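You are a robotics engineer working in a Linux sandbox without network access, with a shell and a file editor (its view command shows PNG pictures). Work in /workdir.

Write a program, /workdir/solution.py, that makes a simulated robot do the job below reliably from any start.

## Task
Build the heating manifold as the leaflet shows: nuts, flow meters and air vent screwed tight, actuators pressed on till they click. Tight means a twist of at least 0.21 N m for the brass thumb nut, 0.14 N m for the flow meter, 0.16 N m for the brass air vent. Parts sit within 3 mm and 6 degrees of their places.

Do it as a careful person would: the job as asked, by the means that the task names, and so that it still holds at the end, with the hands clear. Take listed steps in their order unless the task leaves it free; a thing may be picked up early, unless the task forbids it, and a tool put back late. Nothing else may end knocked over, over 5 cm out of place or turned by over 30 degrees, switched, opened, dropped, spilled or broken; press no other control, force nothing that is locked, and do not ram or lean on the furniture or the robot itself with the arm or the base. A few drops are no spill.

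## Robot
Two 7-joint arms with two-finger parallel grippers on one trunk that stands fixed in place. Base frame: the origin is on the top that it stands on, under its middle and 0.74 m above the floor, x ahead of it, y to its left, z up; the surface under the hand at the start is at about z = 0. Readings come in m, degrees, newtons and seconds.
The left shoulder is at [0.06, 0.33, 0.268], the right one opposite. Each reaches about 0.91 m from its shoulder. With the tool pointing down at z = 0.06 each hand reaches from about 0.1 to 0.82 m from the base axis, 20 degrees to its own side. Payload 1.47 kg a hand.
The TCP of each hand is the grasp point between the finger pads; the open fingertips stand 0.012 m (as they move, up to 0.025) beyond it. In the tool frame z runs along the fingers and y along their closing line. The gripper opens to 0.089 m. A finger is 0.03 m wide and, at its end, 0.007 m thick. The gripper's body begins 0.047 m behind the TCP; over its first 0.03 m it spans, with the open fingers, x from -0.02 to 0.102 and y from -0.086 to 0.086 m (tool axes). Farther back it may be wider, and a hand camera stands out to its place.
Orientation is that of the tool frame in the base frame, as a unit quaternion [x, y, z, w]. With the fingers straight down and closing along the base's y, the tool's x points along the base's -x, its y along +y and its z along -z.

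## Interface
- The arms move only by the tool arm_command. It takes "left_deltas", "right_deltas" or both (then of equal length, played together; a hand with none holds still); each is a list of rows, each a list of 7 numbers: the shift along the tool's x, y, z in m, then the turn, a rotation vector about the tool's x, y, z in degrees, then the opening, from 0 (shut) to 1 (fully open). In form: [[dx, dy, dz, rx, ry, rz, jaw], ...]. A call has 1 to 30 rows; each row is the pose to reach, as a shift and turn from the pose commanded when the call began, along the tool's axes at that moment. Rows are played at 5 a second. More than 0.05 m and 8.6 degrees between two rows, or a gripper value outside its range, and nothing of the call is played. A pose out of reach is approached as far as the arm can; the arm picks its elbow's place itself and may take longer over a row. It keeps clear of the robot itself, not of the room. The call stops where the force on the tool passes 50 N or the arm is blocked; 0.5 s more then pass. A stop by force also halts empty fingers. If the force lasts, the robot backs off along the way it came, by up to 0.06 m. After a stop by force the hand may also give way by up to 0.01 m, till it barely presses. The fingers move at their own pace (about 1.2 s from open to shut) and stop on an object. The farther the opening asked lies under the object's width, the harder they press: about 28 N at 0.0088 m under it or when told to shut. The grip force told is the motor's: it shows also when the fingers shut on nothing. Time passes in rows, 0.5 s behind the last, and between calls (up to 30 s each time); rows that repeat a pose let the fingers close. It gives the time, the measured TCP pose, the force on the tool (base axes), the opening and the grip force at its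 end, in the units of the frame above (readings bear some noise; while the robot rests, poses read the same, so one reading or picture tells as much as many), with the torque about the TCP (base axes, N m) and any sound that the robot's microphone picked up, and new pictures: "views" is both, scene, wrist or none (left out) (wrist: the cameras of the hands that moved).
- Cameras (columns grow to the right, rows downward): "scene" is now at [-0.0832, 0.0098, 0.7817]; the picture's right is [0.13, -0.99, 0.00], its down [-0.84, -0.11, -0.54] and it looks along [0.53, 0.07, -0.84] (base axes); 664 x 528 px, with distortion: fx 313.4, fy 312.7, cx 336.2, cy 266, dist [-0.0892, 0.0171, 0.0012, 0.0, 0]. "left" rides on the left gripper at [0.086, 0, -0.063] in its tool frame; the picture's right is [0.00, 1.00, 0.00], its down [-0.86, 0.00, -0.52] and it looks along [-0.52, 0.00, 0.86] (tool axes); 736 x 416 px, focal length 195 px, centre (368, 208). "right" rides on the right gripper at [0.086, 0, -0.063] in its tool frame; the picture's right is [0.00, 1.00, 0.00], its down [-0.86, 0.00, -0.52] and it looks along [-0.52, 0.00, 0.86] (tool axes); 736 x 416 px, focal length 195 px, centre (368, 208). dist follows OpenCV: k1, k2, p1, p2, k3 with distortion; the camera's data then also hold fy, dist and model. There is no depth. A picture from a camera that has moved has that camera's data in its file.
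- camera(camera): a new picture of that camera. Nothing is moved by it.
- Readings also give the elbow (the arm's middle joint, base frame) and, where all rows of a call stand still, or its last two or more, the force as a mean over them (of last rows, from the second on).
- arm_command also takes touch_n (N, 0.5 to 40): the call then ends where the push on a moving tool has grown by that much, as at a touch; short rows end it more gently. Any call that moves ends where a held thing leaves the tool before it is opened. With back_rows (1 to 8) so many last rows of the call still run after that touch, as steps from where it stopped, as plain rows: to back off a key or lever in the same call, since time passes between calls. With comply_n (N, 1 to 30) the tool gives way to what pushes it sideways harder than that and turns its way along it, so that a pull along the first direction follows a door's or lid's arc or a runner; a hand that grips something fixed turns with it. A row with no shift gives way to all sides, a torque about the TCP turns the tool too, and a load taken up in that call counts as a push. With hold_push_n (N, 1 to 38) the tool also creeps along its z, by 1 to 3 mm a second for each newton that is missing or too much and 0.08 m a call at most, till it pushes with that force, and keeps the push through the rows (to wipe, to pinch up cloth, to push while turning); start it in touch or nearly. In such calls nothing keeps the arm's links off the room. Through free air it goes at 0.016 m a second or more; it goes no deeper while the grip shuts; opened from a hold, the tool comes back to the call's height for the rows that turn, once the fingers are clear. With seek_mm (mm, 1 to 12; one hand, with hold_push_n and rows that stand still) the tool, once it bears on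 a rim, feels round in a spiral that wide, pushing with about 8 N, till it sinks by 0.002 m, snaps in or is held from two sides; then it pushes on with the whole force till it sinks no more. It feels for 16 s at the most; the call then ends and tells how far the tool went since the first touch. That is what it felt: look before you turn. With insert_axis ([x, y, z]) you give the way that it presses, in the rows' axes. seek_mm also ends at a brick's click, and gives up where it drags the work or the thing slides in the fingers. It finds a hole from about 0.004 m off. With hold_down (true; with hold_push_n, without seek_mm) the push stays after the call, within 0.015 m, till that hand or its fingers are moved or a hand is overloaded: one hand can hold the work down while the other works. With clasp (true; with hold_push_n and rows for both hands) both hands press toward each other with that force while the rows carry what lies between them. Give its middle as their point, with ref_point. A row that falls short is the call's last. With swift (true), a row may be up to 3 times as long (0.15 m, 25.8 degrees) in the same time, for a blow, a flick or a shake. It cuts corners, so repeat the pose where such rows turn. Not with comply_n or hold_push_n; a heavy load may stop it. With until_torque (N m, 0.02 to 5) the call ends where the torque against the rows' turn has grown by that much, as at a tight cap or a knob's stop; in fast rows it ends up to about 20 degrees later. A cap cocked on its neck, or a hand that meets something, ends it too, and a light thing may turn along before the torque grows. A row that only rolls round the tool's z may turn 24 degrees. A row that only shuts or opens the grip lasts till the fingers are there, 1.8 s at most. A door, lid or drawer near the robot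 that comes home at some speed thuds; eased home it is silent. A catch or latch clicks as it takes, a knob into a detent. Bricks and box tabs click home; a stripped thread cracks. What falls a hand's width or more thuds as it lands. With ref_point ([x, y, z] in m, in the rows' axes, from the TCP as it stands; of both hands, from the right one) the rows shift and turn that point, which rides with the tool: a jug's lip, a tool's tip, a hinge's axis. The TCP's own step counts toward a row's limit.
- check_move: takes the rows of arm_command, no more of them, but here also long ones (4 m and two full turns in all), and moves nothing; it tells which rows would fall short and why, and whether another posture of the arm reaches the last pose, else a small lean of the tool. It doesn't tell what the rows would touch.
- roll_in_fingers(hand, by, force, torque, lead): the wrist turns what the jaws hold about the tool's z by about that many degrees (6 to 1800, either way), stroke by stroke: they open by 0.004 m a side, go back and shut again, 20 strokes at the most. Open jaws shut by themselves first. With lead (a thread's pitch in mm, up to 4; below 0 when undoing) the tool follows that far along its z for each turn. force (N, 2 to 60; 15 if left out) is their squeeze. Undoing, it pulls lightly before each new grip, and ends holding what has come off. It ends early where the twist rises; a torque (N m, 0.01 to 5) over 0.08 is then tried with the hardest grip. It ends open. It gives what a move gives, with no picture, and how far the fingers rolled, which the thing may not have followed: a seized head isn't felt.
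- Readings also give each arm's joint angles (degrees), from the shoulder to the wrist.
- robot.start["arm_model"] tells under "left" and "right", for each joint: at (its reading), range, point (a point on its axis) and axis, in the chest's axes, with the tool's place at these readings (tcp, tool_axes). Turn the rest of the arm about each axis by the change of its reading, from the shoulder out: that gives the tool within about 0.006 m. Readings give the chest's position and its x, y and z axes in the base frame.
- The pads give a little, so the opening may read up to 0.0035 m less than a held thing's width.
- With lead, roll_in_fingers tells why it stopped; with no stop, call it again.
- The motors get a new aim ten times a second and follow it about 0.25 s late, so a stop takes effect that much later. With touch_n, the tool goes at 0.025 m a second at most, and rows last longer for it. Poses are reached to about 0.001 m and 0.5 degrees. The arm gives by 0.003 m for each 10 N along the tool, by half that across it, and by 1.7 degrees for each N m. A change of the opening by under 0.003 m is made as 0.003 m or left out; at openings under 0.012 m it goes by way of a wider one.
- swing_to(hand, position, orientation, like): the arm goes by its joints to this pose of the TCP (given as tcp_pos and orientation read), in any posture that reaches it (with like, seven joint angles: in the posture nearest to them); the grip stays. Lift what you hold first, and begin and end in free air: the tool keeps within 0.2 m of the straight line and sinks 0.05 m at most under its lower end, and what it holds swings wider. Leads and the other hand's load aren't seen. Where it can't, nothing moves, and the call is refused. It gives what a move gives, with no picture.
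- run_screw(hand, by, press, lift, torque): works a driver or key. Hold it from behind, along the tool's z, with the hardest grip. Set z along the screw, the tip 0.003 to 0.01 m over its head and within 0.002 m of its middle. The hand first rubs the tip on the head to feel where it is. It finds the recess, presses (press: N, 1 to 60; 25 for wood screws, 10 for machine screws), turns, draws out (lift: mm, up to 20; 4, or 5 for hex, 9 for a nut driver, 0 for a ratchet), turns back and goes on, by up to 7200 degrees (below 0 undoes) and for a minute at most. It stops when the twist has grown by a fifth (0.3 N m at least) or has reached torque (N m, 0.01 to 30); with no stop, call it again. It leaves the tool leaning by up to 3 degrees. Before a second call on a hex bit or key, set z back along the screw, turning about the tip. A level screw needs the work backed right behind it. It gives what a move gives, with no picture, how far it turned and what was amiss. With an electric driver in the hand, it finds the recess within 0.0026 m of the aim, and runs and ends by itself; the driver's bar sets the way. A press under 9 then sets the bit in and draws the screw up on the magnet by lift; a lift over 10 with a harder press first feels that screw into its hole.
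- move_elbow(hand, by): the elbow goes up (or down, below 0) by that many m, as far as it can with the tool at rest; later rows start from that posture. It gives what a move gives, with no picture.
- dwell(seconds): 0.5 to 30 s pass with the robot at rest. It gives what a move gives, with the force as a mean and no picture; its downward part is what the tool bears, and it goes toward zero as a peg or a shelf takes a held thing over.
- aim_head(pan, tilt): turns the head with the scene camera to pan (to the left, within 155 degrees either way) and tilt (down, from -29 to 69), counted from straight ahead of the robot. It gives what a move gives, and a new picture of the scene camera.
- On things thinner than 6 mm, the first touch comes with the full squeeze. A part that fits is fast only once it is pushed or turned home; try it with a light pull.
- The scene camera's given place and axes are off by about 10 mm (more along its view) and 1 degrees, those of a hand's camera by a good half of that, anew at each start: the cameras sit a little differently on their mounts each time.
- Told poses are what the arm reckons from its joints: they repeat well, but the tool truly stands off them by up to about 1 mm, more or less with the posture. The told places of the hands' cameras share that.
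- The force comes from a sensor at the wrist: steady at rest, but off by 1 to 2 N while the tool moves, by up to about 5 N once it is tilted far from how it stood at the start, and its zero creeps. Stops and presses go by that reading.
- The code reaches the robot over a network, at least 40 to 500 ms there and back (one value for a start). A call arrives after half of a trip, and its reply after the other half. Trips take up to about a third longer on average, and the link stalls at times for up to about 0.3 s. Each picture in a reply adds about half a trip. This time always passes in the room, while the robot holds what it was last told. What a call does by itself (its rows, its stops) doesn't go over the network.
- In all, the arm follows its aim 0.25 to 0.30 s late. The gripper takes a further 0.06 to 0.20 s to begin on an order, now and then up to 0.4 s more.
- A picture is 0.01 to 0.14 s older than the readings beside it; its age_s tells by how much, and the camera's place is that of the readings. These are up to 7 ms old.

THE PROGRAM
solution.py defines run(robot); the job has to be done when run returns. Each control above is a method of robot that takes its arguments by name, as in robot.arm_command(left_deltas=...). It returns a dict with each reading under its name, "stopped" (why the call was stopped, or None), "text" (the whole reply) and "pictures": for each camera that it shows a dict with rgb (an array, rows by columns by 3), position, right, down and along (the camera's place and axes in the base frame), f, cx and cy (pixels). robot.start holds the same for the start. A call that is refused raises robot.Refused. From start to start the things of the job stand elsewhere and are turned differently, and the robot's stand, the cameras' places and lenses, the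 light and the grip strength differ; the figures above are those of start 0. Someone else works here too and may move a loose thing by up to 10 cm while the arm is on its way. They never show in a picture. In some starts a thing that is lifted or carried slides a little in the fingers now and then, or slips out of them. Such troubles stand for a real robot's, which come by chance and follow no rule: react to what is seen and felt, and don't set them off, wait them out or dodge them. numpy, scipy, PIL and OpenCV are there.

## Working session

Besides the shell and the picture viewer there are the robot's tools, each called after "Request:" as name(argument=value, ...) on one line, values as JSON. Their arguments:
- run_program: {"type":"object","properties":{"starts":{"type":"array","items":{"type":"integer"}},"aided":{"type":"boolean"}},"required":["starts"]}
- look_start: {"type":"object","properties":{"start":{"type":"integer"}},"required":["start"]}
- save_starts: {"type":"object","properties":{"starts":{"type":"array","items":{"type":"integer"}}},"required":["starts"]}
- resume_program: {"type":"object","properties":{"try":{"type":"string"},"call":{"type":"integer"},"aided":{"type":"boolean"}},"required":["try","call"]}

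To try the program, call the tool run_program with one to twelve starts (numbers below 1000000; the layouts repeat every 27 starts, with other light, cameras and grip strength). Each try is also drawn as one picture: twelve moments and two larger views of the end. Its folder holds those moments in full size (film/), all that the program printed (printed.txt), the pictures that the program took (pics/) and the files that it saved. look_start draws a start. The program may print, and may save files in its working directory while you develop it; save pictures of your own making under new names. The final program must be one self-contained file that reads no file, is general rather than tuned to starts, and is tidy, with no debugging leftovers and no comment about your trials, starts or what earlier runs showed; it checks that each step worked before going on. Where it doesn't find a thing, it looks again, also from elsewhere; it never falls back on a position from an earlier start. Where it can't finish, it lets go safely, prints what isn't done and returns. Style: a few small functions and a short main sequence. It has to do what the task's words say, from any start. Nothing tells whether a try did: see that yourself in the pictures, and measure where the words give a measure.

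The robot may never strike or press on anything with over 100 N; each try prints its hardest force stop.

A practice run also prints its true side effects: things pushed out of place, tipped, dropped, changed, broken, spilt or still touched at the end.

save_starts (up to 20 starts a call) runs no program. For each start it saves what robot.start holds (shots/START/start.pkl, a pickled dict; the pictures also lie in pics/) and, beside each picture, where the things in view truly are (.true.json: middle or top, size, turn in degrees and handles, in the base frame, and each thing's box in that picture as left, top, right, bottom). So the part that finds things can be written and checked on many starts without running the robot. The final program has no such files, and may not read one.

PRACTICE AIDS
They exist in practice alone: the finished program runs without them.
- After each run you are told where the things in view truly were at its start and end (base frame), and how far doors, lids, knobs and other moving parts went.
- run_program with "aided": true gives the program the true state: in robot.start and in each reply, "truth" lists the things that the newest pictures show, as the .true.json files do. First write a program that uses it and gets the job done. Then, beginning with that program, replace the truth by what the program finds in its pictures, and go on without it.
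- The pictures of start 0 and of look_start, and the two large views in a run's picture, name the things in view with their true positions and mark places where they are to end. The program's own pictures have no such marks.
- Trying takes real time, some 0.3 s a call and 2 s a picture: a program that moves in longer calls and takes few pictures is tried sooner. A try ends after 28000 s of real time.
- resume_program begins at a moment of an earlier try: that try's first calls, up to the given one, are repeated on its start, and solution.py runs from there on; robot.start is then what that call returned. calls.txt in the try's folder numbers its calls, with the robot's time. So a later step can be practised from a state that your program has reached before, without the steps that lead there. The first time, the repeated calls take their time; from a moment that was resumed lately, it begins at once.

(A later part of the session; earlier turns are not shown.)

```bash
cd /workdir; cat dev/p2_see.py
```

```text
# ---------------------------------------------------------------- pictures

CAMERA = Pose([0.086, 0, -0.063], np.array([[0, 1, 0], [-0.8557, 0, -0.5175], [-0.5175, 0, 0.8557]]).T)
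MAT_TINT = np.array([-0.3, 0.21, 0.0])

# Each look is a mixture over log(red / green), log(green / blue) and log(brightness / that of the mat):
# share, three means, three spreads.
LOOKS = {
    "mat": [(0.8, -0.3, 0.21, 0.0, 0.06, 0.05, 0.2), (0.2, -0.25, 0.2, -0.5, 0.1, 0.08, 0.4)],
    "wood": [(0.8, 0.28, 0.47, 0.55, 0.05, 0.08, 0.25), (0.2, 0.28, 0.45, 0.0, 0.08, 0.12, 0.4)],
    "red": [(1.0, 1.0, 0.1, -0.2, 0.35, 0.2, 0.5)],
    "blue": [(1.0, -0.5, -0.5, 0.1, 0.25, 0.2, 0.5)],
    "brass": [(0.85, 0.3, 0.9, 0.1, 0.15, 0.35, 0.7), (0.15, 0.05, 0.3, 1.1, 0.08, 0.2, 0.3)],
    "white": [(1.0, 0.07, 0.09, 0.9, 0.06, 0.07, 0.35)],
    "grey": [(1.0, 0.03, 0.03, 0.3, 0.07, 0.08, 0.6)],
    "steel": [(1.0, 0.03, 0.03, 0.4, 0.08, 0.1, 0.6)],
    "black": [(1.0, 0.05, 0.1, -0.7, 0.15, 0.15, 0.45)],
    "clear": [(1.0, 0.05, 0.1, -0.1, 0.2, 0.15, 0.45)],
    "plate": [(1.0, -0.04, -0.07, 0.1, 0.05, 0.05, 0.3)],
}
TINT_LOW, TINT_STEP, TINT_BINS = np.array([-1.2, -1.2, -2.0]), np.array([0.04, 0.04, 0.125]), (80, 80, 32)


def evidence_table():
    """For each tint and look: the log odds of that look against the bare bench. The last row says nothing."""
    tints = TINT_LOW + TINT_STEP * (np.indices(TINT_BINS).reshape(3, -1).T + 0.5)
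    odds = {}
    for look, blobs in LOOKS.items():
        odds[look] = 0.004 + sum(share * np.exp(-0.5 * (((tints - blob[:3]) / blob[3:]) ** 2).sum(1)) / np.prod(blob[3:]) / 15.75
                                 for share, *blob in blobs)
    bench = 0.45 * (odds["mat"] + odds["wood"]) + 0.1 * np.mean(list(odds.values()), 0)
    table = np.clip(np.log(np.array(list(odds.values())) / bench), -2.5, 2.0).T
    return np.vstack([table, np.zeros(len(LOOKS))]).astype(np.float32)


EVIDENCE = evidence_table()


def sample(image, uv):
    flat = np.ascontiguousarray(uv.reshape(-1, 2), np.float32)
    count = len(flat)
    flat = np.resize(flat, (count // 1024 + 1, 1024, 2))
    values = cv2.remap(image, flat, None, cv2.INTER_LINEAR, borderMode=cv2.BORDER_REPLICATE)
    return values.reshape(-1, *image.shape[2:])[:count].reshape(*uv.shape[:-1], *image.shape[2:])


def balanced_tints(rgb):
    """Each pixel's tint, with the colour cast and the exposure taken from the mat."""
    logs = np.log(cv2.GaussianBlur(rgb.astype(np.float32), (0, 0), 0.7) + 4)
    tints = logs @ np.array([[1, 0, 1 / 3], [-1, 1, 1 / 3], [0, -1, 1 / 3]], np.float32)
    mat = tints[(np.abs(tints[..., :2] - MAT_TINT[:2]) < 0.15).all(-1)]
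    return tints - (np.median(mat, axis=0) - MAT_TINT if len(mat) > 3000 else [0, 0, 4.25])


class Thing:
    def __init__(self, kind, pose, shape=None):
        self.kind, self.shape, self.pose = kind, shape or SHAPES[kind], pose
        self.mounted = False

    @property
    def middle(self):
        return self.pose(self.shape.middle)

    @property
    def corners(self):
        return self.pose(self.shape.corners)

    def distance(self, points):
        return self.shape.distance(self.pose.local(points))

    def at(self, pose):
        return Thing(self.kind, pose, self.shape)

    def moved(self, turn=np.eye(3), shift=0.0):
        """The thing turned about its middle and shifted."""
        return self.at(Pose(self.middle + shift + turn @ (self.pose.p - self.middle), turn @ self.pose.R))

    def hides(self, points, eye, slack=0.3 * MM):
        points, eye = self.pose.local(points), self.pose.local(eye)
        near = np.linalg.norm(np.cross(self.shape.middle - eye, unit(points - eye)), axis=1) < self.shape.reach + 3 * MM
        if near.any():
            near[near] = self.shape.hides(points[near], eye, slack)
        return near


def edge_field(tones):
    """For each pixel, how clearly an edge peaks there, as a vector at twice the angle of its normal (length to 127)."""
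    gx, gy = (cv2.Sobel(tones, -1, k, 1 - k, scale=0.25) for k in (1, 0))
    xx, yy, xy = (cv2.GaussianBlur(product.sum(-1), (0, 0), 0.6) for product in (gx * gx, gy * gy, gx * gy))
    peak = cv2.dilate(xx + yy, np.ones((3, 3))) + 0.06 ** 2
    return (127 * np.stack([xx - yy, 2 * xy], -1) / peak[..., None]).astype(np.int8)


class Picture:
    """A hand camera's picture; `mount` is how the camera truly sits, from where it is told to be."""

    def __init__(self, data, opening, mount):
        axes = np.array([data["right"], data["down"], data["along"]]).T
        self.told = Pose(data["position"], Rotation.from_matrix(axes).as_matrix())
        self.tool, self.camera = self.told @ CAMERA.inv(), self.told @ mount
        self.focal, self.centre = data["f"], np.array([data["cx"], data["cy"]]) - 0.5
        self.rgb, self.size = data["rgb"], np.array(data["rgb"].shape[1::-1])
        self.field = edge_field(self.tones(self.rgb))
        bins = ((balanced_tints(self.rgb) - TINT_LOW) / TINT_STEP).astype(int)
        self.tints = np.ravel_multi_index(np.moveaxis(bins, -1, 0), TINT_BINS, mode="clip").astype(np.int32)
        self.hand = Thing("hand", self.tool, hand_shape(round(opening, 3), round(opening, 3)))
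        self.background = np.zeros(self.tints.shape, np.float32)

    @staticmethod
    def tones(rgb):
        """Colours on a scale where a change of hue counts for more than one of brightness."""
        logs = np.log(rgb.astype(np.float32) + 25)
        return logs - 0.72 * logs.mean(-1, keepdims=True)

    def project(self, points, camera=None):
        q = (camera or self.camera).local(points)
        return self.centre + self.focal * q[..., :2] / np.maximum(q[..., 2:], 1e-3)

    def rays(self, uv):
        q = (np.asarray(uv) - self.centre) / self.focal
        return unit(np.concatenate([q, np.ones_like(q[..., :1])], -1) @ self.camera.R.T)

    def shows(self, points, others=()):
        """Which points are in the picture and behind neither the hand nor one of the other things."""
        uv = self.project(points)
        shown = ((uv > 3) & (uv < self.size - 4)).all(-1)
        low = shown & (uv[:, 1] > 215)
        if low.any():
            shown[low] = ~self.hand.hides(points[low], self.camera.p, -MM)
        for other in others:
            shown &= ~other.hides(points, self.camera.p)
        return shown

    def unexplained(self, known):
        """The tints, blanked where the hand or a known thing is seen."""
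        uv = np.stack(np.meshgrid(*(np.arange(1.5, side, 4) for side in self.size)), -1)
        shown = self.shows(self.camera.p + self.rays(uv.reshape(-1, 2)), known).reshape(uv.shape[:2])
        return np.where(shown.repeat(4, 0).repeat(4, 1)[:self.size[1], :self.size[0]], self.tints, -1)

    def explain(self, things):
        """Notes how well each pixel agrees with these things, as that much of its colour speaks for nothing that lies on them."""
        masks = {look: np.zeros(self.tints.shape, np.uint8) for look in LOOKS}
        for thing in things:
            points = thing.pose(thing.shape.points)
            shown = self.shows(points, things)
            radii = 1.2 * thing.shape.spacing * self.focal / self.camera.local(points[shown])[:, 2] + 1
            for uv, radius, look in zip(self.project(points[shown]), radii, thing.shape.looks[shown]):
                cv2.circle(masks[look], np.rint(uv).astype(int).tolist(), int(radius), 1, -1)
        self.background = np.maximum(0, (EVIDENCE[self.tints] * np.stack(list(masks.values()), -1)).max(-1))

    def lookup(self, image, points):
        u, v = np.moveaxis(np.clip(np.rint(self.project(points)), 0, self.size - 1).astype(int), -1, 0)
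        return image[v, u]

    def outline(self, thing, others=()):
        """The thing's edges that show: their points in its frame, and their places and normals in the picture."""
        points, tangents = thing.shape.outline(thing.pose.local(self.camera.p))
        uv = self.project(thing.pose(points))
        along = self.project(thing.pose(points + tangents * MM)) - uv
        length = np.linalg.norm(along, axis=1) * self.camera.local(thing.pose(points))[:, 2] / self.focal
        keep = self.shows(thing.pose(points), others) & (length > 0.3 * MM)
        return points[keep], uv[keep], unit(along[keep][:, ::-1] * [1, -1])

    def edges_near(self, uv, normals, span):
        """For each place, how far along its normal the best edge lies, and how clear that edge is (0 to 1)."""
        steps = np.arange(-span - 1, span + 1.01, 0.5)
        lines = uv[:, None] + steps[:, None] * normals[:, None]
        sideways = normals[:, None, ::-1] * [1, -1]
        profile = self.tones(np.mean([sample(self.rgb, lines + k * sideways) for k in (-1, 0, 1)], 0))
        slope = np.linalg.norm(profile[:, 2:] - profile[:, :-2], axis=-1)
        before, here, after = slope[:, :-2], slope[:, 1:-1], slope[:, 2:]
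        merit = (here >= before) * (here > after) * here / (here + 0.06) * np.exp(-(steps[2:-2] / span) ** 2)
        rows, best = np.arange(len(uv)), merit.argmax(1)
        a, b, c = before[rows, best], here[rows, best], after[rows, best]
        offset = steps[2:-2][best] + 0.25 * np.clip((a - c) / (a - 2 * b + c - 1e-9), -1, 1)
        return offset, (merit.max(1, initial=0) > 0) * b * b / (b * b + 0.04 ** 2)

    def edge_match(self, thing, others, span):
        """The thing's edge points, with the places, normals and clearness of the nearest edges in the picture."""
        points, uv, normals = self.outline(thing, others)
        offset, weight = self.edges_near(uv, normals, span)
        return points, uv + normals * offset[:, None], normals, weight

    def misses(self, match, pose, camera=None):
        points, uv, normals, _ = match
        return ((self.project(pose(points), camera) - uv) * normals).sum(1)

    def agreement(self, thing, others, turns, shifts):
        """For each turn about its middle and shift of the thing: colour evidence, pixels covered, edge evidence, edge length."""
        shape, eye, middle = thing.shape, thing.pose.local(self.camera.p), thing.middle
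        moved = lambda points: (points - middle) @ turns.transpose(0, 2, 1) + (middle + shifts)[:, None]
        way = eye - shape.points
        pixels = shape.areas * (unit(way) * shape.normals).sum(1) * self.focal ** 2 / (way * way).sum(1)
        shown = pixels > 0
        shown[shown] = ~shape.hides(shape.points[shown], eye)
        points = thing.pose(shape.points[shown])
        pixels = pixels[shown] * self.shows(points, others)
        own = self.shows(points + 0.1 * unit(points - self.camera.p), [other for other in others if other.kind in PARTS and not other.mounted])
        colours = EVIDENCE[self.lookup(self.tints, moved(points)), [list(LOOKS).index(look) for look in shape.looks[shown]]]
        colours = np.maximum(colours - self.lookup(self.background, moved(points)), -2.5)
        points, _, normals = self.outline(thing, others)
        nx, ny = normals.T
        edges = (self.lookup(self.field, moved(thing.pose(points))) * np.c_[nx * nx - ny * ny, 2 * nx * ny]).sum((1, 2)) / 127
        spacing = shape.spacing * self.focal / np.linalg.norm(eye - shape.middle)
        return np.array(np.broadcast_arrays(np.where(own, colours, np.minimum(colours, 0)) @ pixels, pixels.sum(), edges * spacing, len(points) * spacing))


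# ---------------------------------------------------------------- fitting shapes to pictures

def robust_step(misses, weights, x, leeway, span):
    """One Gauss-Newton step on the misses (pixels); `leeway` is how far each parameter may plausibly be from 0."""
    now = misses(x)
    J = np.stack([(misses(x + step) - now) / 1e-5 for step in np.eye(len(x)) * 1e-5], 1)
    stiffness, step = np.diag(2.0 / np.asarray(leeway, float) ** 2), 0 * x
    for scale in (0.6 * span, 0.3 * span, 0.3 * span, 0.25 * span):
        w = weights / (1 + ((now + J @ step) / scale) ** 2) ** 2
        step = np.linalg.solve(J.T @ (J * w[:, None]) + stiffness, -J.T @ (w * now) - stiffness @ x)
    return x + step


def align(things, pictures, others, pivot, leeway, spans, focus=np.inf):
    """The motion about the pivot that lays the things' edges on those of the pictures; edges within the focus count most."""
    x = np.zeros(6)
    motion = lambda y: pivot.nudged(y) @ pivot.inv()
    for span in spans:
        moved = [thing.at(motion(x) @ thing.pose) for thing in things]
        matches = [(picture, thing, picture.edge_match(now, [*others, *(other for other in moved if other is not now)], span))
                   for picture in pictures for thing, now in zip(things, moved)]
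        misses = lambda y: np.concatenate([picture.misses(match, motion(y) @ thing.pose) for picture, thing, match in matches])
        weights = [match[-1] / (1 + (np.linalg.norm(thing.pose(match[0]) - pivot.p, axis=1) / focus) ** 2) for _, thing, match in matches]
        x = robust_step(misses, np.concatenate(weights), x, leeway, span)
    return motion(x)


def fit(thing, pictures, others=(), leeway=(0.008, 0.008, 0.004, 0.3, 0.3, 0.3), spans=(4, 3, 3, 2, 2), axes=np.eye(3)):
    """The thing, shifted along and turned about the given axes till its edges lie on those of the pictures."""
    return thing.at(align([thing], pictures, others, Pose(thing.middle, axes), leeway, spans) @ thing.pose)


def likeness(thing, pictures, others=(), turns=np.eye(3)[None], shifts=np.zeros((1, 3))):
    """How well the colours (-2.5 to 2) and the edges (-1 to 1) of the pictures agree with the thing."""
    colours, pixels, edges, length = sum(picture.agreement(thing, others, turns, shifts) for picture in pictures)
    return colours / (pixels + 30), edges / (length + 15)


def settle(thing, pictures, others, spread, axes=np.eye(3), shares=(1.0, 0.8, 0.55, 0.35)):
    """The thing, moved to the best pose nearby by trying many at a time in a narrowing spread."""
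    dice = np.random.default_rng(0)
    for share in shares:
        steps = dice.normal(size=(150, 6)) * spread * share
        steps = np.c_[steps[:, :3] @ axes.T, steps[:, 3:] @ axes.T]
        colours, edges = likeness(thing, pictures, others, Rotation.from_rotvec(steps[:, 3:]).as_matrix(), steps[:, :3])
        step = steps[np.argsort(colours + 2 * edges)[-4:]].mean(0)
        thing = thing.moved(Rotation.from_rotvec(step[3:]).as_matrix(), step[:3])
    return thing


def best_views(thing, pictures, others=(), count=3):
    points = thing.pose(thing.shape.points[::len(thing.shape.points) // 20])
    worth = [picture.shows(points, others).mean() / max(np.linalg.norm(picture.camera.p - thing.middle), 1.3 * thing.shape.reach) ** 3
             for picture in pictures]
    return [pictures[k] for k in np.argsort(worth)[::-1][:count] if worth[k] > 0.15 * max(worth) or worth[k] == max(worth)]


def rough_base(picture):
    """Where the base seems to stand in one picture, whose camera may sit well off its told place."""
    guesses = Survey([picture], [], (0.15, -0.35), (0.68, 0.35), lambda grid: [(MAT_TOP, True)]).candidates("base", RESTS["base"], 1)
    if not guesses:
        raise Trouble("the base is not in view")
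    shifts = np.stack(np.meshgrid(*[np.arange(-30, 31, 5) * MM] * 3), -1).reshape(-1, 3)
    stripes = Thing("stripes", guesses[0].pose)
    best = np.argsort(likeness(stripes, [picture], [], np.eye(3)[None], shifts)[0])[-3:]
    fits = [fit(settle(guesses[0].moved(shift=shift), [picture], [], [0.003] * 3 + [0.008] * 3), [picture],
                leeway=[0.02] * 3 + [0.03] * 3, spans=(4, 3, 2, 2)) for shift in shifts[best]]
    return max(fits, key=lambda base: likeness(base, [picture])[1][0])


def calibrate(pictures):
    """The camera's mount and the base's pose, from pictures of the base taken from several sides."""
    alone = [rough_base(picture) for picture in pictures]
    matches = [(picture, picture.edge_match(base, [], 2)) for picture, base in zip(pictures, alone)]
    base = Pose([*np.mean([thing.pose.p for thing in alone], 0)[:2], PLATE_TOP])
    misses = lambda y: np.concatenate([picture.misses(match, base.nudged(y[6:]), picture.told.nudged(y[:6])) for picture, match in matches])
    weights, x = np.concatenate([match[-1] for _, match in matches]), np.zeros(12)
    for span in (40, 10, 3, 2, 2):
        x = robust_step(misses, weights, x, [0.006] * 3 + [0.01] * 3 + [0.03, 0.03, 1e-4, 1e-4, 1e-4, 0.02], span)
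    return Pose().nudged(x[:6]), base.nudged(x[6:]), np.median(np.abs(misses(x)))


# ---------------------------------------------------------------- finding things

class Survey:
    """The colour evidence of several pictures, gathered on level grids over a patch of the bench.

    `floors` gives, for the grid, the heights on which things may rest, each with the cells where that is so.
    """
    LEVEL = 6 * MM

    def __init__(self, pictures, known, low, high, floors, cell=3 * MM):
        self.cell = cell
        self.views = [(picture, picture.unexplained(known)) for picture in pictures]
        self.grid = np.stack(np.meshgrid(*(np.arange(a, b, self.cell) for a, b in zip(low, high)), 0.0, indexing="ij"), -1)[:, :, 0]
        self.floors, self.levels = floors(self.grid), {}

    def level(self, k):
        if k not in self.levels:
            points = self.grid + Z * k * self.LEVEL
            total, weights = np.zeros((*points.shape[:2], len(LOOKS)), np.float32), 1.0
            for picture, tints in self.views:
                seen, way = picture.lookup(tints, points), picture.camera.p - points
                weight = ((seen >= 0) * way[..., 2] ** 2 / (way * way).sum(-1) ** 2.5).astype(np.float32)[..., None]
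                evidence = np.maximum(EVIDENCE[seen] - picture.lookup(picture.background, points)[..., None], -2.5)
                total, weights = total + weight * evidence, weights + weight
            self.levels[k] = np.ascontiguousarray(np.moveaxis(total / weights, -1, 0))
        return self.levels[k]

    def scores(self, shape, pose):
        """For each cell, the evidence for the shape's upper side, less that for more of the same around it."""
        points, shares, looks = shape.upper_side(pose)
        around = np.vstack([points[::3] + (5 * MM + 1.4 * shape.spacing) * way for way in (X, Y, -X, -Y)])
        bare = shape.distance(pose.local(around)) > 5.5 * MM
        looks = np.array([list(LOOKS).index(look) for look in looks])
        points, looks = np.vstack([points, around[bare]]), np.r_[looks, np.tile(looks[::3], 4)[bare]]
        shares = np.r_[shares, np.full(bare.sum(), -0.6 / max(bare.sum(), 1))]
        cells, which = np.unique(np.c_[np.rint(points / [self.cell, self.cell, self.LEVEL]).astype(int), looks], axis=0, return_inverse=True)
        rows, columns = self.grid.shape[:2]
        total = np.zeros((rows, columns), np.float32)
        for (i, j, k, look), share in zip(cells, np.bincount(which.ravel(), shares).astype(np.float32)):
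            if abs(i) < rows and abs(j) < columns:
                total[max(-i, 0):rows - max(i, 0), max(-j, 0):columns - max(j, 0)] += \
                    share * self.level(k)[look, max(i, 0):rows + min(i, 0), max(j, 0):columns + min(j, 0)]
        return total

    def candidates(self, kind, rests, count):
        """The likeliest places of a thing of this kind, in each of the given ways to rest."""
        shape, found = SHAPES[kind], []
        for rest, headings in rests:
            best, choice, poses = np.full(self.grid.shape[:2], -9.0), np.zeros(self.grid.shape[:2], int), {}
            for n, (heading, (z, cells)) in enumerate(itertools.product(headings, self.floors)):
                R = spin(Z, heading) @ rest
                poses[n] = Pose(Z * (z - (shape.corners @ R[2]).min()) - R @ shape.middle * [1, 1, 0], R)
                scores = np.where(cells, self.scores(shape, poses[n]), -9.0)
                choice[scores > best], best = n, np.maximum(best, scores)
            peaks = np.argwhere((best == cv2.dilate(best, np.ones((5, 5)))) & (best > 0.5))
            for i, j in sorted(peaks, key=lambda cell: -best[tuple(cell)])[:count]:
                found.append((best[i, j], Thing(kind, poses[choice[i, j]].shifted(self.grid[i, j]))))
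        return [thing for _, thing in sorted(found, key=lambda item: -item[0])]


def merit(thing, pictures, others):
    colour, edges = likeness(thing, pictures, others)
    limits = [] if thing.kind in BARS else [11 * edges[0] - 2.2, 6 * colour[0] - 1.5]
    return min([colour[0] + 3 * edges[0] - 1.2 - 0.5 * (thing.kind in BARS)] + limits) * thing.shape.areas.sum() ** 0.5


def lowered(thing, ground):
    corners = thing.corners
    return thing.moved(shift=Z * (ground(corners) - corners[:, 2]).max())


def at_rest(thing, ground):
    """The thing laid down in the nearest of the ways it can rest on level ground."""
    up = thing.pose.R[2]
    facing = spin(Z, np.degrees(np.arctan2(up[1], -up[0])) * -(thing.kind in ROUND))
    rests = [facing @ rest[2] for rest, _ in RESTS[thing.kind] + TUMBLED.get(thing.kind, []) if abs(angle(rest[2], Z) - LEANING) > 1]
    return lowered(thing.moved(turn_onto(thing.pose.R @ max(rests, key=up.dot), Z)), ground)


def polished(guess, views, known, ground):
    """The guess fitted to the views. A thing that lies may be turned another way; one that has nothing to lean on rests level."""
    judge = lambda thing: merit(thing, views, known)
    spread, axes, starts = np.r_[0.003, 0.003, 0.002, np.array([0.005, 0.005, 0.007]) / guess.shape.reach], np.eye(3), [guess]
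    if guess.kind not in ROUND:
        spread, axes = np.array([0.003, 0.003, 0.002, 0.03, 0.025, 0.035]), guess.pose.R
        starts += [guess.moved(spin(axes[:, 0], roll)) for roll in (-22, -11, 11, 22) if guess.kind in BARS]
    elif abs(guess.pose.axis[2]) < 0.5:
        turns = range(0, 360, 45) if guess.kind in ("actuator", "vent") else (0, 180)
        starts = [settle(guess.moved(spin(Z, turn)), views[:2], known, spread * [1, 1, 0.5, 0.3, 0.3, 1], shares=(1.0, 0.7)) for turn in turns]
        starts = sorted(starts, key=judge)[-2:]
    elif guess.kind == "actuator":
        starts.append(guess.moved(spin(X, 180)))
    free = max((fit(settle(start, views, known, spread, axes), views, known, spans=(3, 2, 2)) for start in starts), key=judge)
    level, propped = at_rest(free, ground), any(other.distance(free.corners).min() < 3 * MM for other in known)
    level = level.moved(shift=Z * propped * max(0.0, free.middle[2] - level.middle[2]))
    level = fit(level, views, known, (0.008, 0.008, 0.003 if propped else 0.0005, 0.003, 0.003, 0.3), (3, 2, 2))
    doubt = 0.08 if propped or np.ptp(ground(free.corners)) else 0.3
    return level if judge(level) > judge(free) - doubt * abs(judge(free)) else free


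def identified(bar, pictures, known):
    """The bar with the colour and the direction that the pictures bear out best."""
    options = [Thing(kind, bar.pose @ Pose(R=spin(Z, turn))) for kind in BARS for turn in (0, 180)]
    return max(options, key=lambda option: np.ravel(likeness(option, pictures, known)) @ [1, 2])


def find(wanted, survey, pictures, known, ground, astray):
    """The best explanation of the survey's pictures by at most so many things of each kind."""
    trials, found = [], []
    for kind, count in wanted.items():
        for guess in survey.candidates(kind, RESTS[kind] + TUMBLED.get(kind, []) * (kind in astray), count + 1):
            near = [other for other in known if other.distance(guess.middle) < guess.shape.reach + 0.12]
            views = best_views(guess, pictures, near)
            if likeness(guess, views, near)[0][0] > -0.2:
                thing = polished(guess, views, near, ground)
                thing = identified(thing, pictures, known) if kind in BARS else thing
                trials.append((merit(thing, views, known), thing, views))
    while trials:
        trials.sort(key=lambda trial: trial[0])
        before, thing, views = trials.pop()
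        if before < 0:
            break
        if np.mean(np.min([other.distance(thing.corners) for other in known + found], 0) < -MM) > 0.15:
            continue
        now = merit(thing, views, known + found)
        if now < before - 1e-3:
            trials.append((now, thing, views))
        elif sum(other.kind == thing.kind for other in found) < wanted.get(thing.kind, 0):
            found.append(thing)
    return found
```

```bash
cd /workdir; cat dev/p3_arm.py
```

```text
# ---------------------------------------------------------------- arms

MARGINS = np.array([8, 8, 8, 5.5, 8, 8, 8])

# Points of the hand and wrist, each with the distance that the robot keeps it from its post, its columns and its shoulders.
KEEP_OFF = np.array([[0, 27, 15, 73, 99, 0], [0, -27, 15, 73, 99, 0], [0, 45, -23, 80, 109, 0], [0, -45, -23, 80, 109, 0],
                     [89, 0, -70, 56, 85, 0], [0, 0, -130, 94, 121, 190], [0, 0, -180, 94, 121, 196], [0, 0, -250, 75, 100, 175]]) * MM


def clear_of_robot(tool):
    x, y, z = tool(KEEP_OFF[:, :3]).T
    aside = np.hypot(x - 0.06, np.abs(y) - 0.33)
    return (np.c_[np.hypot(x, y), aside, np.hypot(aside, np.maximum(0.268 - z, 0))] > KEEP_OFF[:, 3:]).all()


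class Kinematics:
    def __init__(self, start, side):
        model, chest = start["arm_model"][side], np.array(start["chest position"])
        self.zero, self.limits = np.array(model["at"]), np.array(model["range"])
        self.points, self.axes = np.array(model["point"]) + chest, unit(np.array(model["axis"]))
        self.tool = Pose(model["tcp"] + chest, Rotation.from_matrix(np.array(model["tool_axes"]).T).as_matrix())

    def forward(self, joints):
        """The tool's pose, and a point and the axis of each joint."""
        R, t, points, axes = np.eye(3), np.zeros(3), [], []
        for point, axis, by in zip(self.points, self.axes, np.radians(joints - self.zero)):
            points.append(R @ point + t)
            axes.append(R @ axis)
            M = cv2.Rodrigues(axis * by)[0]
            t, R = t + R @ (point - M @ point), R @ M
        return Pose(t, R) @ self.tool, np.array(points), np.array(axes)

    def solve(self, pose, joints):
        """Joint angles near the given ones, elbow up, that reach the pose; None if there are none."""
        for k in range(40):
            tool, points, axes = self.forward(joints)
            error = np.r_[pose.p - tool.p, 0.2 * rotvec(pose.R @ tool.R.T)]
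            if k > 8 and np.linalg.norm(error) < 2e-4:
                return joints
            J = np.vstack([np.cross(axes, tool.p - points).T, 0.2 * axes.T])
            inverse = J.T @ np.linalg.inv(J @ J.T + 1e-4 * np.eye(6))
            upright = -0.5 * np.radians(joints[2]) * np.eye(7)[2] * (k < 8)
            step = inverse @ (error - J @ upright) + upright
            step *= min(1.0, 0.5 / (np.abs(step).max() + 1e-9))
            joints = np.clip(joints + np.degrees(step), self.limits[:, 0] + MARGINS, self.limits[:, 1] - MARGINS)
        return None

    def wrist(self, pose):
        """About where the wrist's middle stands from the shoulder: behind the tool and a little to the robot's side."""
        behind = pose.p - 0.246 * pose.axis - self.points[0]
        across = np.array([-behind[1], behind[0], 0])
        return behind - 0.076 * unit(np.cross(pose.axis, across))

    def within_reach(self, pose):
        wrist = self.wrist(pose)
        return 0.145 < np.linalg.norm(wrist) < 0.63 and wrist[:2] @ (pose.p - self.points[0])[:2] > 0

    def eased(self, pose):
        """The pose, shifted level till the arm is neither cramped nor stretched."""
        x, y, z = self.wrist(pose)
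        level = np.clip(np.hypot(x, y), *np.sqrt(np.maximum(np.array([0.19, 0.6]) ** 2 - z * z, 0)))
        return pose.shifted(unit(np.array([x, y, 0])) * (level - np.hypot(x, y)))

    def postures(self, pose):
        """The postures, with the elbow up if may be, that reach the pose."""
        wrist = pose.p - 0.25 * pose.axis - self.points[0]
        swivel = np.degrees(np.arctan2(wrist[1], wrist[0])) * np.sign(self.axes[0, 2])
        found = []
        for roll in (-110.0, 0.0, 110.0):
            joints = self.solve(pose, np.array([swivel, 0, 0, 110, 0, 75, roll]))
            if joints is not None and all(np.abs(joints - other).max() > 20 for other in found):
                found.append(joints)
        return found

    @staticmethod
    def unmirrored(joints):
        """The shoulder has two sets of angles for each posture; this is the one with the upper arm twisted less."""
        swivel, lift, twist = joints[:3]
        return np.r_[swivel % 360 - 180, -lift, twist % 360 - 180, joints[3:]] if abs(twist) > 90 else joints

    @staticmethod
    def plain(joints):
        return abs(joints[2]) < 45 and abs(joints[4]) < 125 and joints[5] > 5


class Arm:
    def __init__(self, robot, side):
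        self.robot, self.side, self.sign = robot, side, 1 if side == "left" else -1
        self.kinematics = Kinematics(robot.start, side)
        self.mount, self.opening = Pose(), FULL_OPEN
        self.held, self.grasp, self.held_width, self.hanging = None, None, 0.0, Z
        self.snaps, self.failed = 0, []
        self.home = Pose([0.16, 0.55 * self.sign, 0.3], pointing_down(180))
        self.take_stock()

    def ask(self, control, **arguments):
        try:
            return getattr(self.robot, control)(**arguments)
        except self.robot.Refused as refusal:
            raise Trouble(f"{control} was refused: {refusal}")

    def call(self, control, **arguments):
        """Uses a control and takes in its readings; returns why it stopped, or None."""
        self.reply = self.ask(control, **arguments)
        value = lambda name: np.array(self.reply[f"{self.side}_{name}"], float)
        self.pose = Pose(value("tcp_pos"), Rotation.from_quat(value("orientation")).as_matrix())
        self.joints, self.force, self.width = Kinematics.unmirrored(value("joint angles")), value("ft_force"), float(value("grip_width"))
        self.snaps += any(sound in self.reply.get("heard", "") for sound in ("snap", "click"))
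        if self.held and self.width < self.held_width - 4 * MM:
            kind, self.aim, self.held_width = self.held.kind, self.pose, self.width
            self.held = self.held if self.width > self.opening + 2.5 * MM else None
            raise Trouble(f"the {kind} slipped")
        return self.reply["stopped"]

    def look(self):
        return Picture(self.ask("camera", camera=self.side)["pictures"][self.side], self.width, self.mount)

    def downward(self):
        """The way in which a part would slide between the pads, in the tool's axes."""
        return unit(-self.pose.R[2] * [1, 0, 1])

    def play(self, poses, **options):
        """Plays the poses as rows; returns why it stopped early, or None."""
        while poses:
            batch, poses = poses[:30], poses[30:]
            steps = [self.aim.step_to(pose) for pose in batch]
            rows = [[*s[:3].tolist(), *np.degrees(s[3:]).tolist(), self.opening / FULL_OPEN] for s in steps]
            stopped = self.call("arm_command", **{f"{self.side}_deltas": rows}, **options)
            off = batch[-1].step_to(self.pose)
            if stopped or "hold_push_n" in options or np.linalg.norm(off[:3]) > 5 * MM or np.linalg.norm(off[3:]) > 0.06:
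                self.aim = self.pose
                return stopped or (None if "hold_push_n" in options else "it fell short")
            self.aim = batch[-1].nudged(0.3 * off)
        return None

    def line(self, goal, step=0.04, start=None):
        start = start or self.aim
        turn = rotvec(start.R.T @ goal.R)
        count = int(max(np.linalg.norm(goal.p - start.p) / step, np.degrees(np.linalg.norm(turn)) / 8)) + 1
        return [Pose(start.p + (goal.p - start.p) * k / count, start.R @ cv2.Rodrigues(turn * k / count)[0])
                for k in range(1, count + 1)]

    def follow(self, path):
        if why := self.play(path + path[-1:]):
            self.failed.append(path[-1])
            raise Trouble(f"the {self.side} arm was held up: {why}")

    def move(self, goal, step=0.03):
        self.follow(self.line(goal, step))

    def rise(self, by):
        """Goes straight up by so much, or as far as it can."""
        self.play(self.line(self.aim.shifted(Z * by), 0.01))

    def feel(self, goal, force, step=0.004):
        """Goes slowly towards the goal till something pushes back; returns how far short of it that was."""
        self.play(self.line(goal, step) + [goal], touch_n=force)
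        return np.linalg.norm(goal.p - self.pose.p)

    def grip(self, opening):
        self.opening = float(np.clip(opening, 0, FULL_OPEN))
        self.play([self.aim])

    def let_go(self, spare=0.012, rise=0.06):
        """Opens the fingers by so much and draws back along them."""
        self.held = None
        self.grip(self.width + spare)
        self.play(self.line(self.aim.back(rise), 0.02))

    def parked(self):
        return np.linalg.norm(self.aim.p - self.home.p) < 0.02

    def take_stock(self):
        """Finds out where the hand stands, and whether it still holds its part."""
        self.call("dwell", seconds=0.5)
        self.aim = self.pose

    def effort(self, pose):
        """A rough cost of working at this pose: far over on the other side, turned a long way, or where it failed before."""
        failures = sum(np.linalg.norm(pose.p - old.p) < 0.03 and (pose.R * old.R).sum() > 2.85 for old in self.failed)
        return 100 * max(0.0, 0.05 - self.sign * pose.p[1]) + 4 * np.linalg.norm(rotvec(self.aim.R.T @ pose.R)) + 60 * failures

    def strain(self, pose, back=0.0):
        """The cost of working near the end of the wrist's turn, at the pose and so far behind it; None if out of reach."""
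        if not (clear_of_robot(pose) and clear_of_robot(pose.back(back))):
            return None
        pairs = [(joints, self.kinematics.solve(pose.back(back), joints)) for joints in filter(Kinematics.plain, self.kinematics.postures(pose))]
        return min((1.5 * max(0, abs(near[6]) - 145, abs(far[6]) - 145) for near, far in pairs if far is not None), default=None)

    def followable(self, poses, joints):
        """How many of the poses the arm can follow from these joint angles on, and its angles then."""
        for count, pose in enumerate(poses):
            if (further := self.kinematics.solve(pose, joints)) is None or not clear_of_robot(pose):
                return count, joints
            joints = further
        return len(poses), joints

    def bulk(self):
        """Points of the hand and its load, in the tool's frame."""
        hand = hand_for(Pose(), min(self.width, self.opening), abs(self.width - self.opening))
        return np.vstack([body.corners for body in (hand, self.held) if body])

    def turning(self, poses, begin, end):
        """A path through the poses' places on which the tool turns as it would if the joints went evenly from begin to end."""
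        places, path, bulk = np.array([pose.p for pose in poses]), poses[:1], self.bulk()
        lowest = min((bulk @ pose.R[2]).min() for pose in (poses[0], poses[-1]))
        count = int(max(np.abs(end - begin).max() / 7, len(poses) - 1))
        for share in np.arange(1, count) / count:
            place = [np.interp(share, np.linspace(0, 1, len(places)), column) for column in places.T]
            R = self.kinematics.forward(begin + (end - begin) * share)[0].R
            pose = Pose(place, R).shifted(Z * max(0.0, lowest - (bulk @ R[2]).min()))
            path += self.line(self.kinematics.eased(pose), 0.045, path[-1])
        return path[1:] + self.line(poses[-1], 0.045, path[-1])

    def through(self, *stops):
        return [stops[0]] + [pose for a, b in zip(stops, stops[1:]) if np.linalg.norm(a.p - b.p) > MM for pose in self.line(b, start=a)]

    def route(self, goal):
        """The corners of the way to the goal; a long way or a wide turn is made where the arm is neither cramped nor stretched."""
        if np.linalg.norm(self.aim.p - goal.p) < 0.15 and np.linalg.norm(rotvec(self.aim.R.T @ goal.R)) < 0.6:
            return [self.aim, self.aim, goal, goal]
        roomy = lambda pose: Pose([max(pose.p[0], 0.3), self.sign * max(self.sign * pose.p[1], -0.15), pose.p[2]], pose.R)
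        return [self.aim, roomy(self.aim), roomy(goal), goal]

    def legs(self, goal, height):
        """The way to the goal in three legs (up and out, across, down), and the joint angles at the end of the second."""
        postures = self.kinematics.postures(goal)
        if not postures:
            self.failed.append(goal)
            raise Trouble(f"out of the {self.side} arm's reach")
        joints = min(postures, key=lambda other: (not Kinematics.plain(other), np.abs(other - self.joints).max()))
        up, first, last, over = (pose.shifted(Z * max(0, height - pose.p[2])) for pose in self.route(goal))
        leaving, arriving = self.through(self.aim, up, first), self.through(goal, over, last)
        (out, begin), (back, end) = self.followable(leaving[1:], self.joints), self.followable(arriving[1:], joints)
        crossing = leaving[out:] + self.through(first, last)[1:-1] + arriving[back:][::-1]
        return leaving[1:out + 1], self.turning(crossing, begin, end), arriving[:back][::-1], end

    def swing(self, goal, height):
        """Works the hand loose where it got stuck and swings it over by its joints; returns the rest of the way to the goal."""
        for way in (Z, self.sign * Y, X):
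            self.feel(self.aim.shifted(0.06 * way), 6, 0.01)
            _, across, down, end = self.legs(goal, max(height, 0.15) + 0.06)
            with contextlib.suppress(self.robot.Refused):
                self.robot.swing_to(hand=self.side, position=across[-1].p.tolist(), like=end.tolist(),
                                    orientation=Rotation.from_matrix(across[-1].R).as_quat().tolist())
                self.take_stock()
                return self.line(across[-1]) + down
        raise Trouble(f"the {self.side} arm is stuck")

    def travel(self, goal, height):
        """Rises to the height, crosses over, and comes down."""
        if abs(self.joints[2]) > 50 and abs(self.joints[1]) > 15:
            self.call("move_elbow", hand=self.side, by=0.2)
        out, across, down, _ = self.legs(goal, height)
        if len(across) < 8:
            return self.follow(out + across + down)
        if self.play(out + across + across[-1:]):
            note("STUCK", self.side, self.pose.p / MM, self.joints, "for", goal.p / MM)
            down = self.swing(goal, height)
        if down:
            self.follow(down)
```

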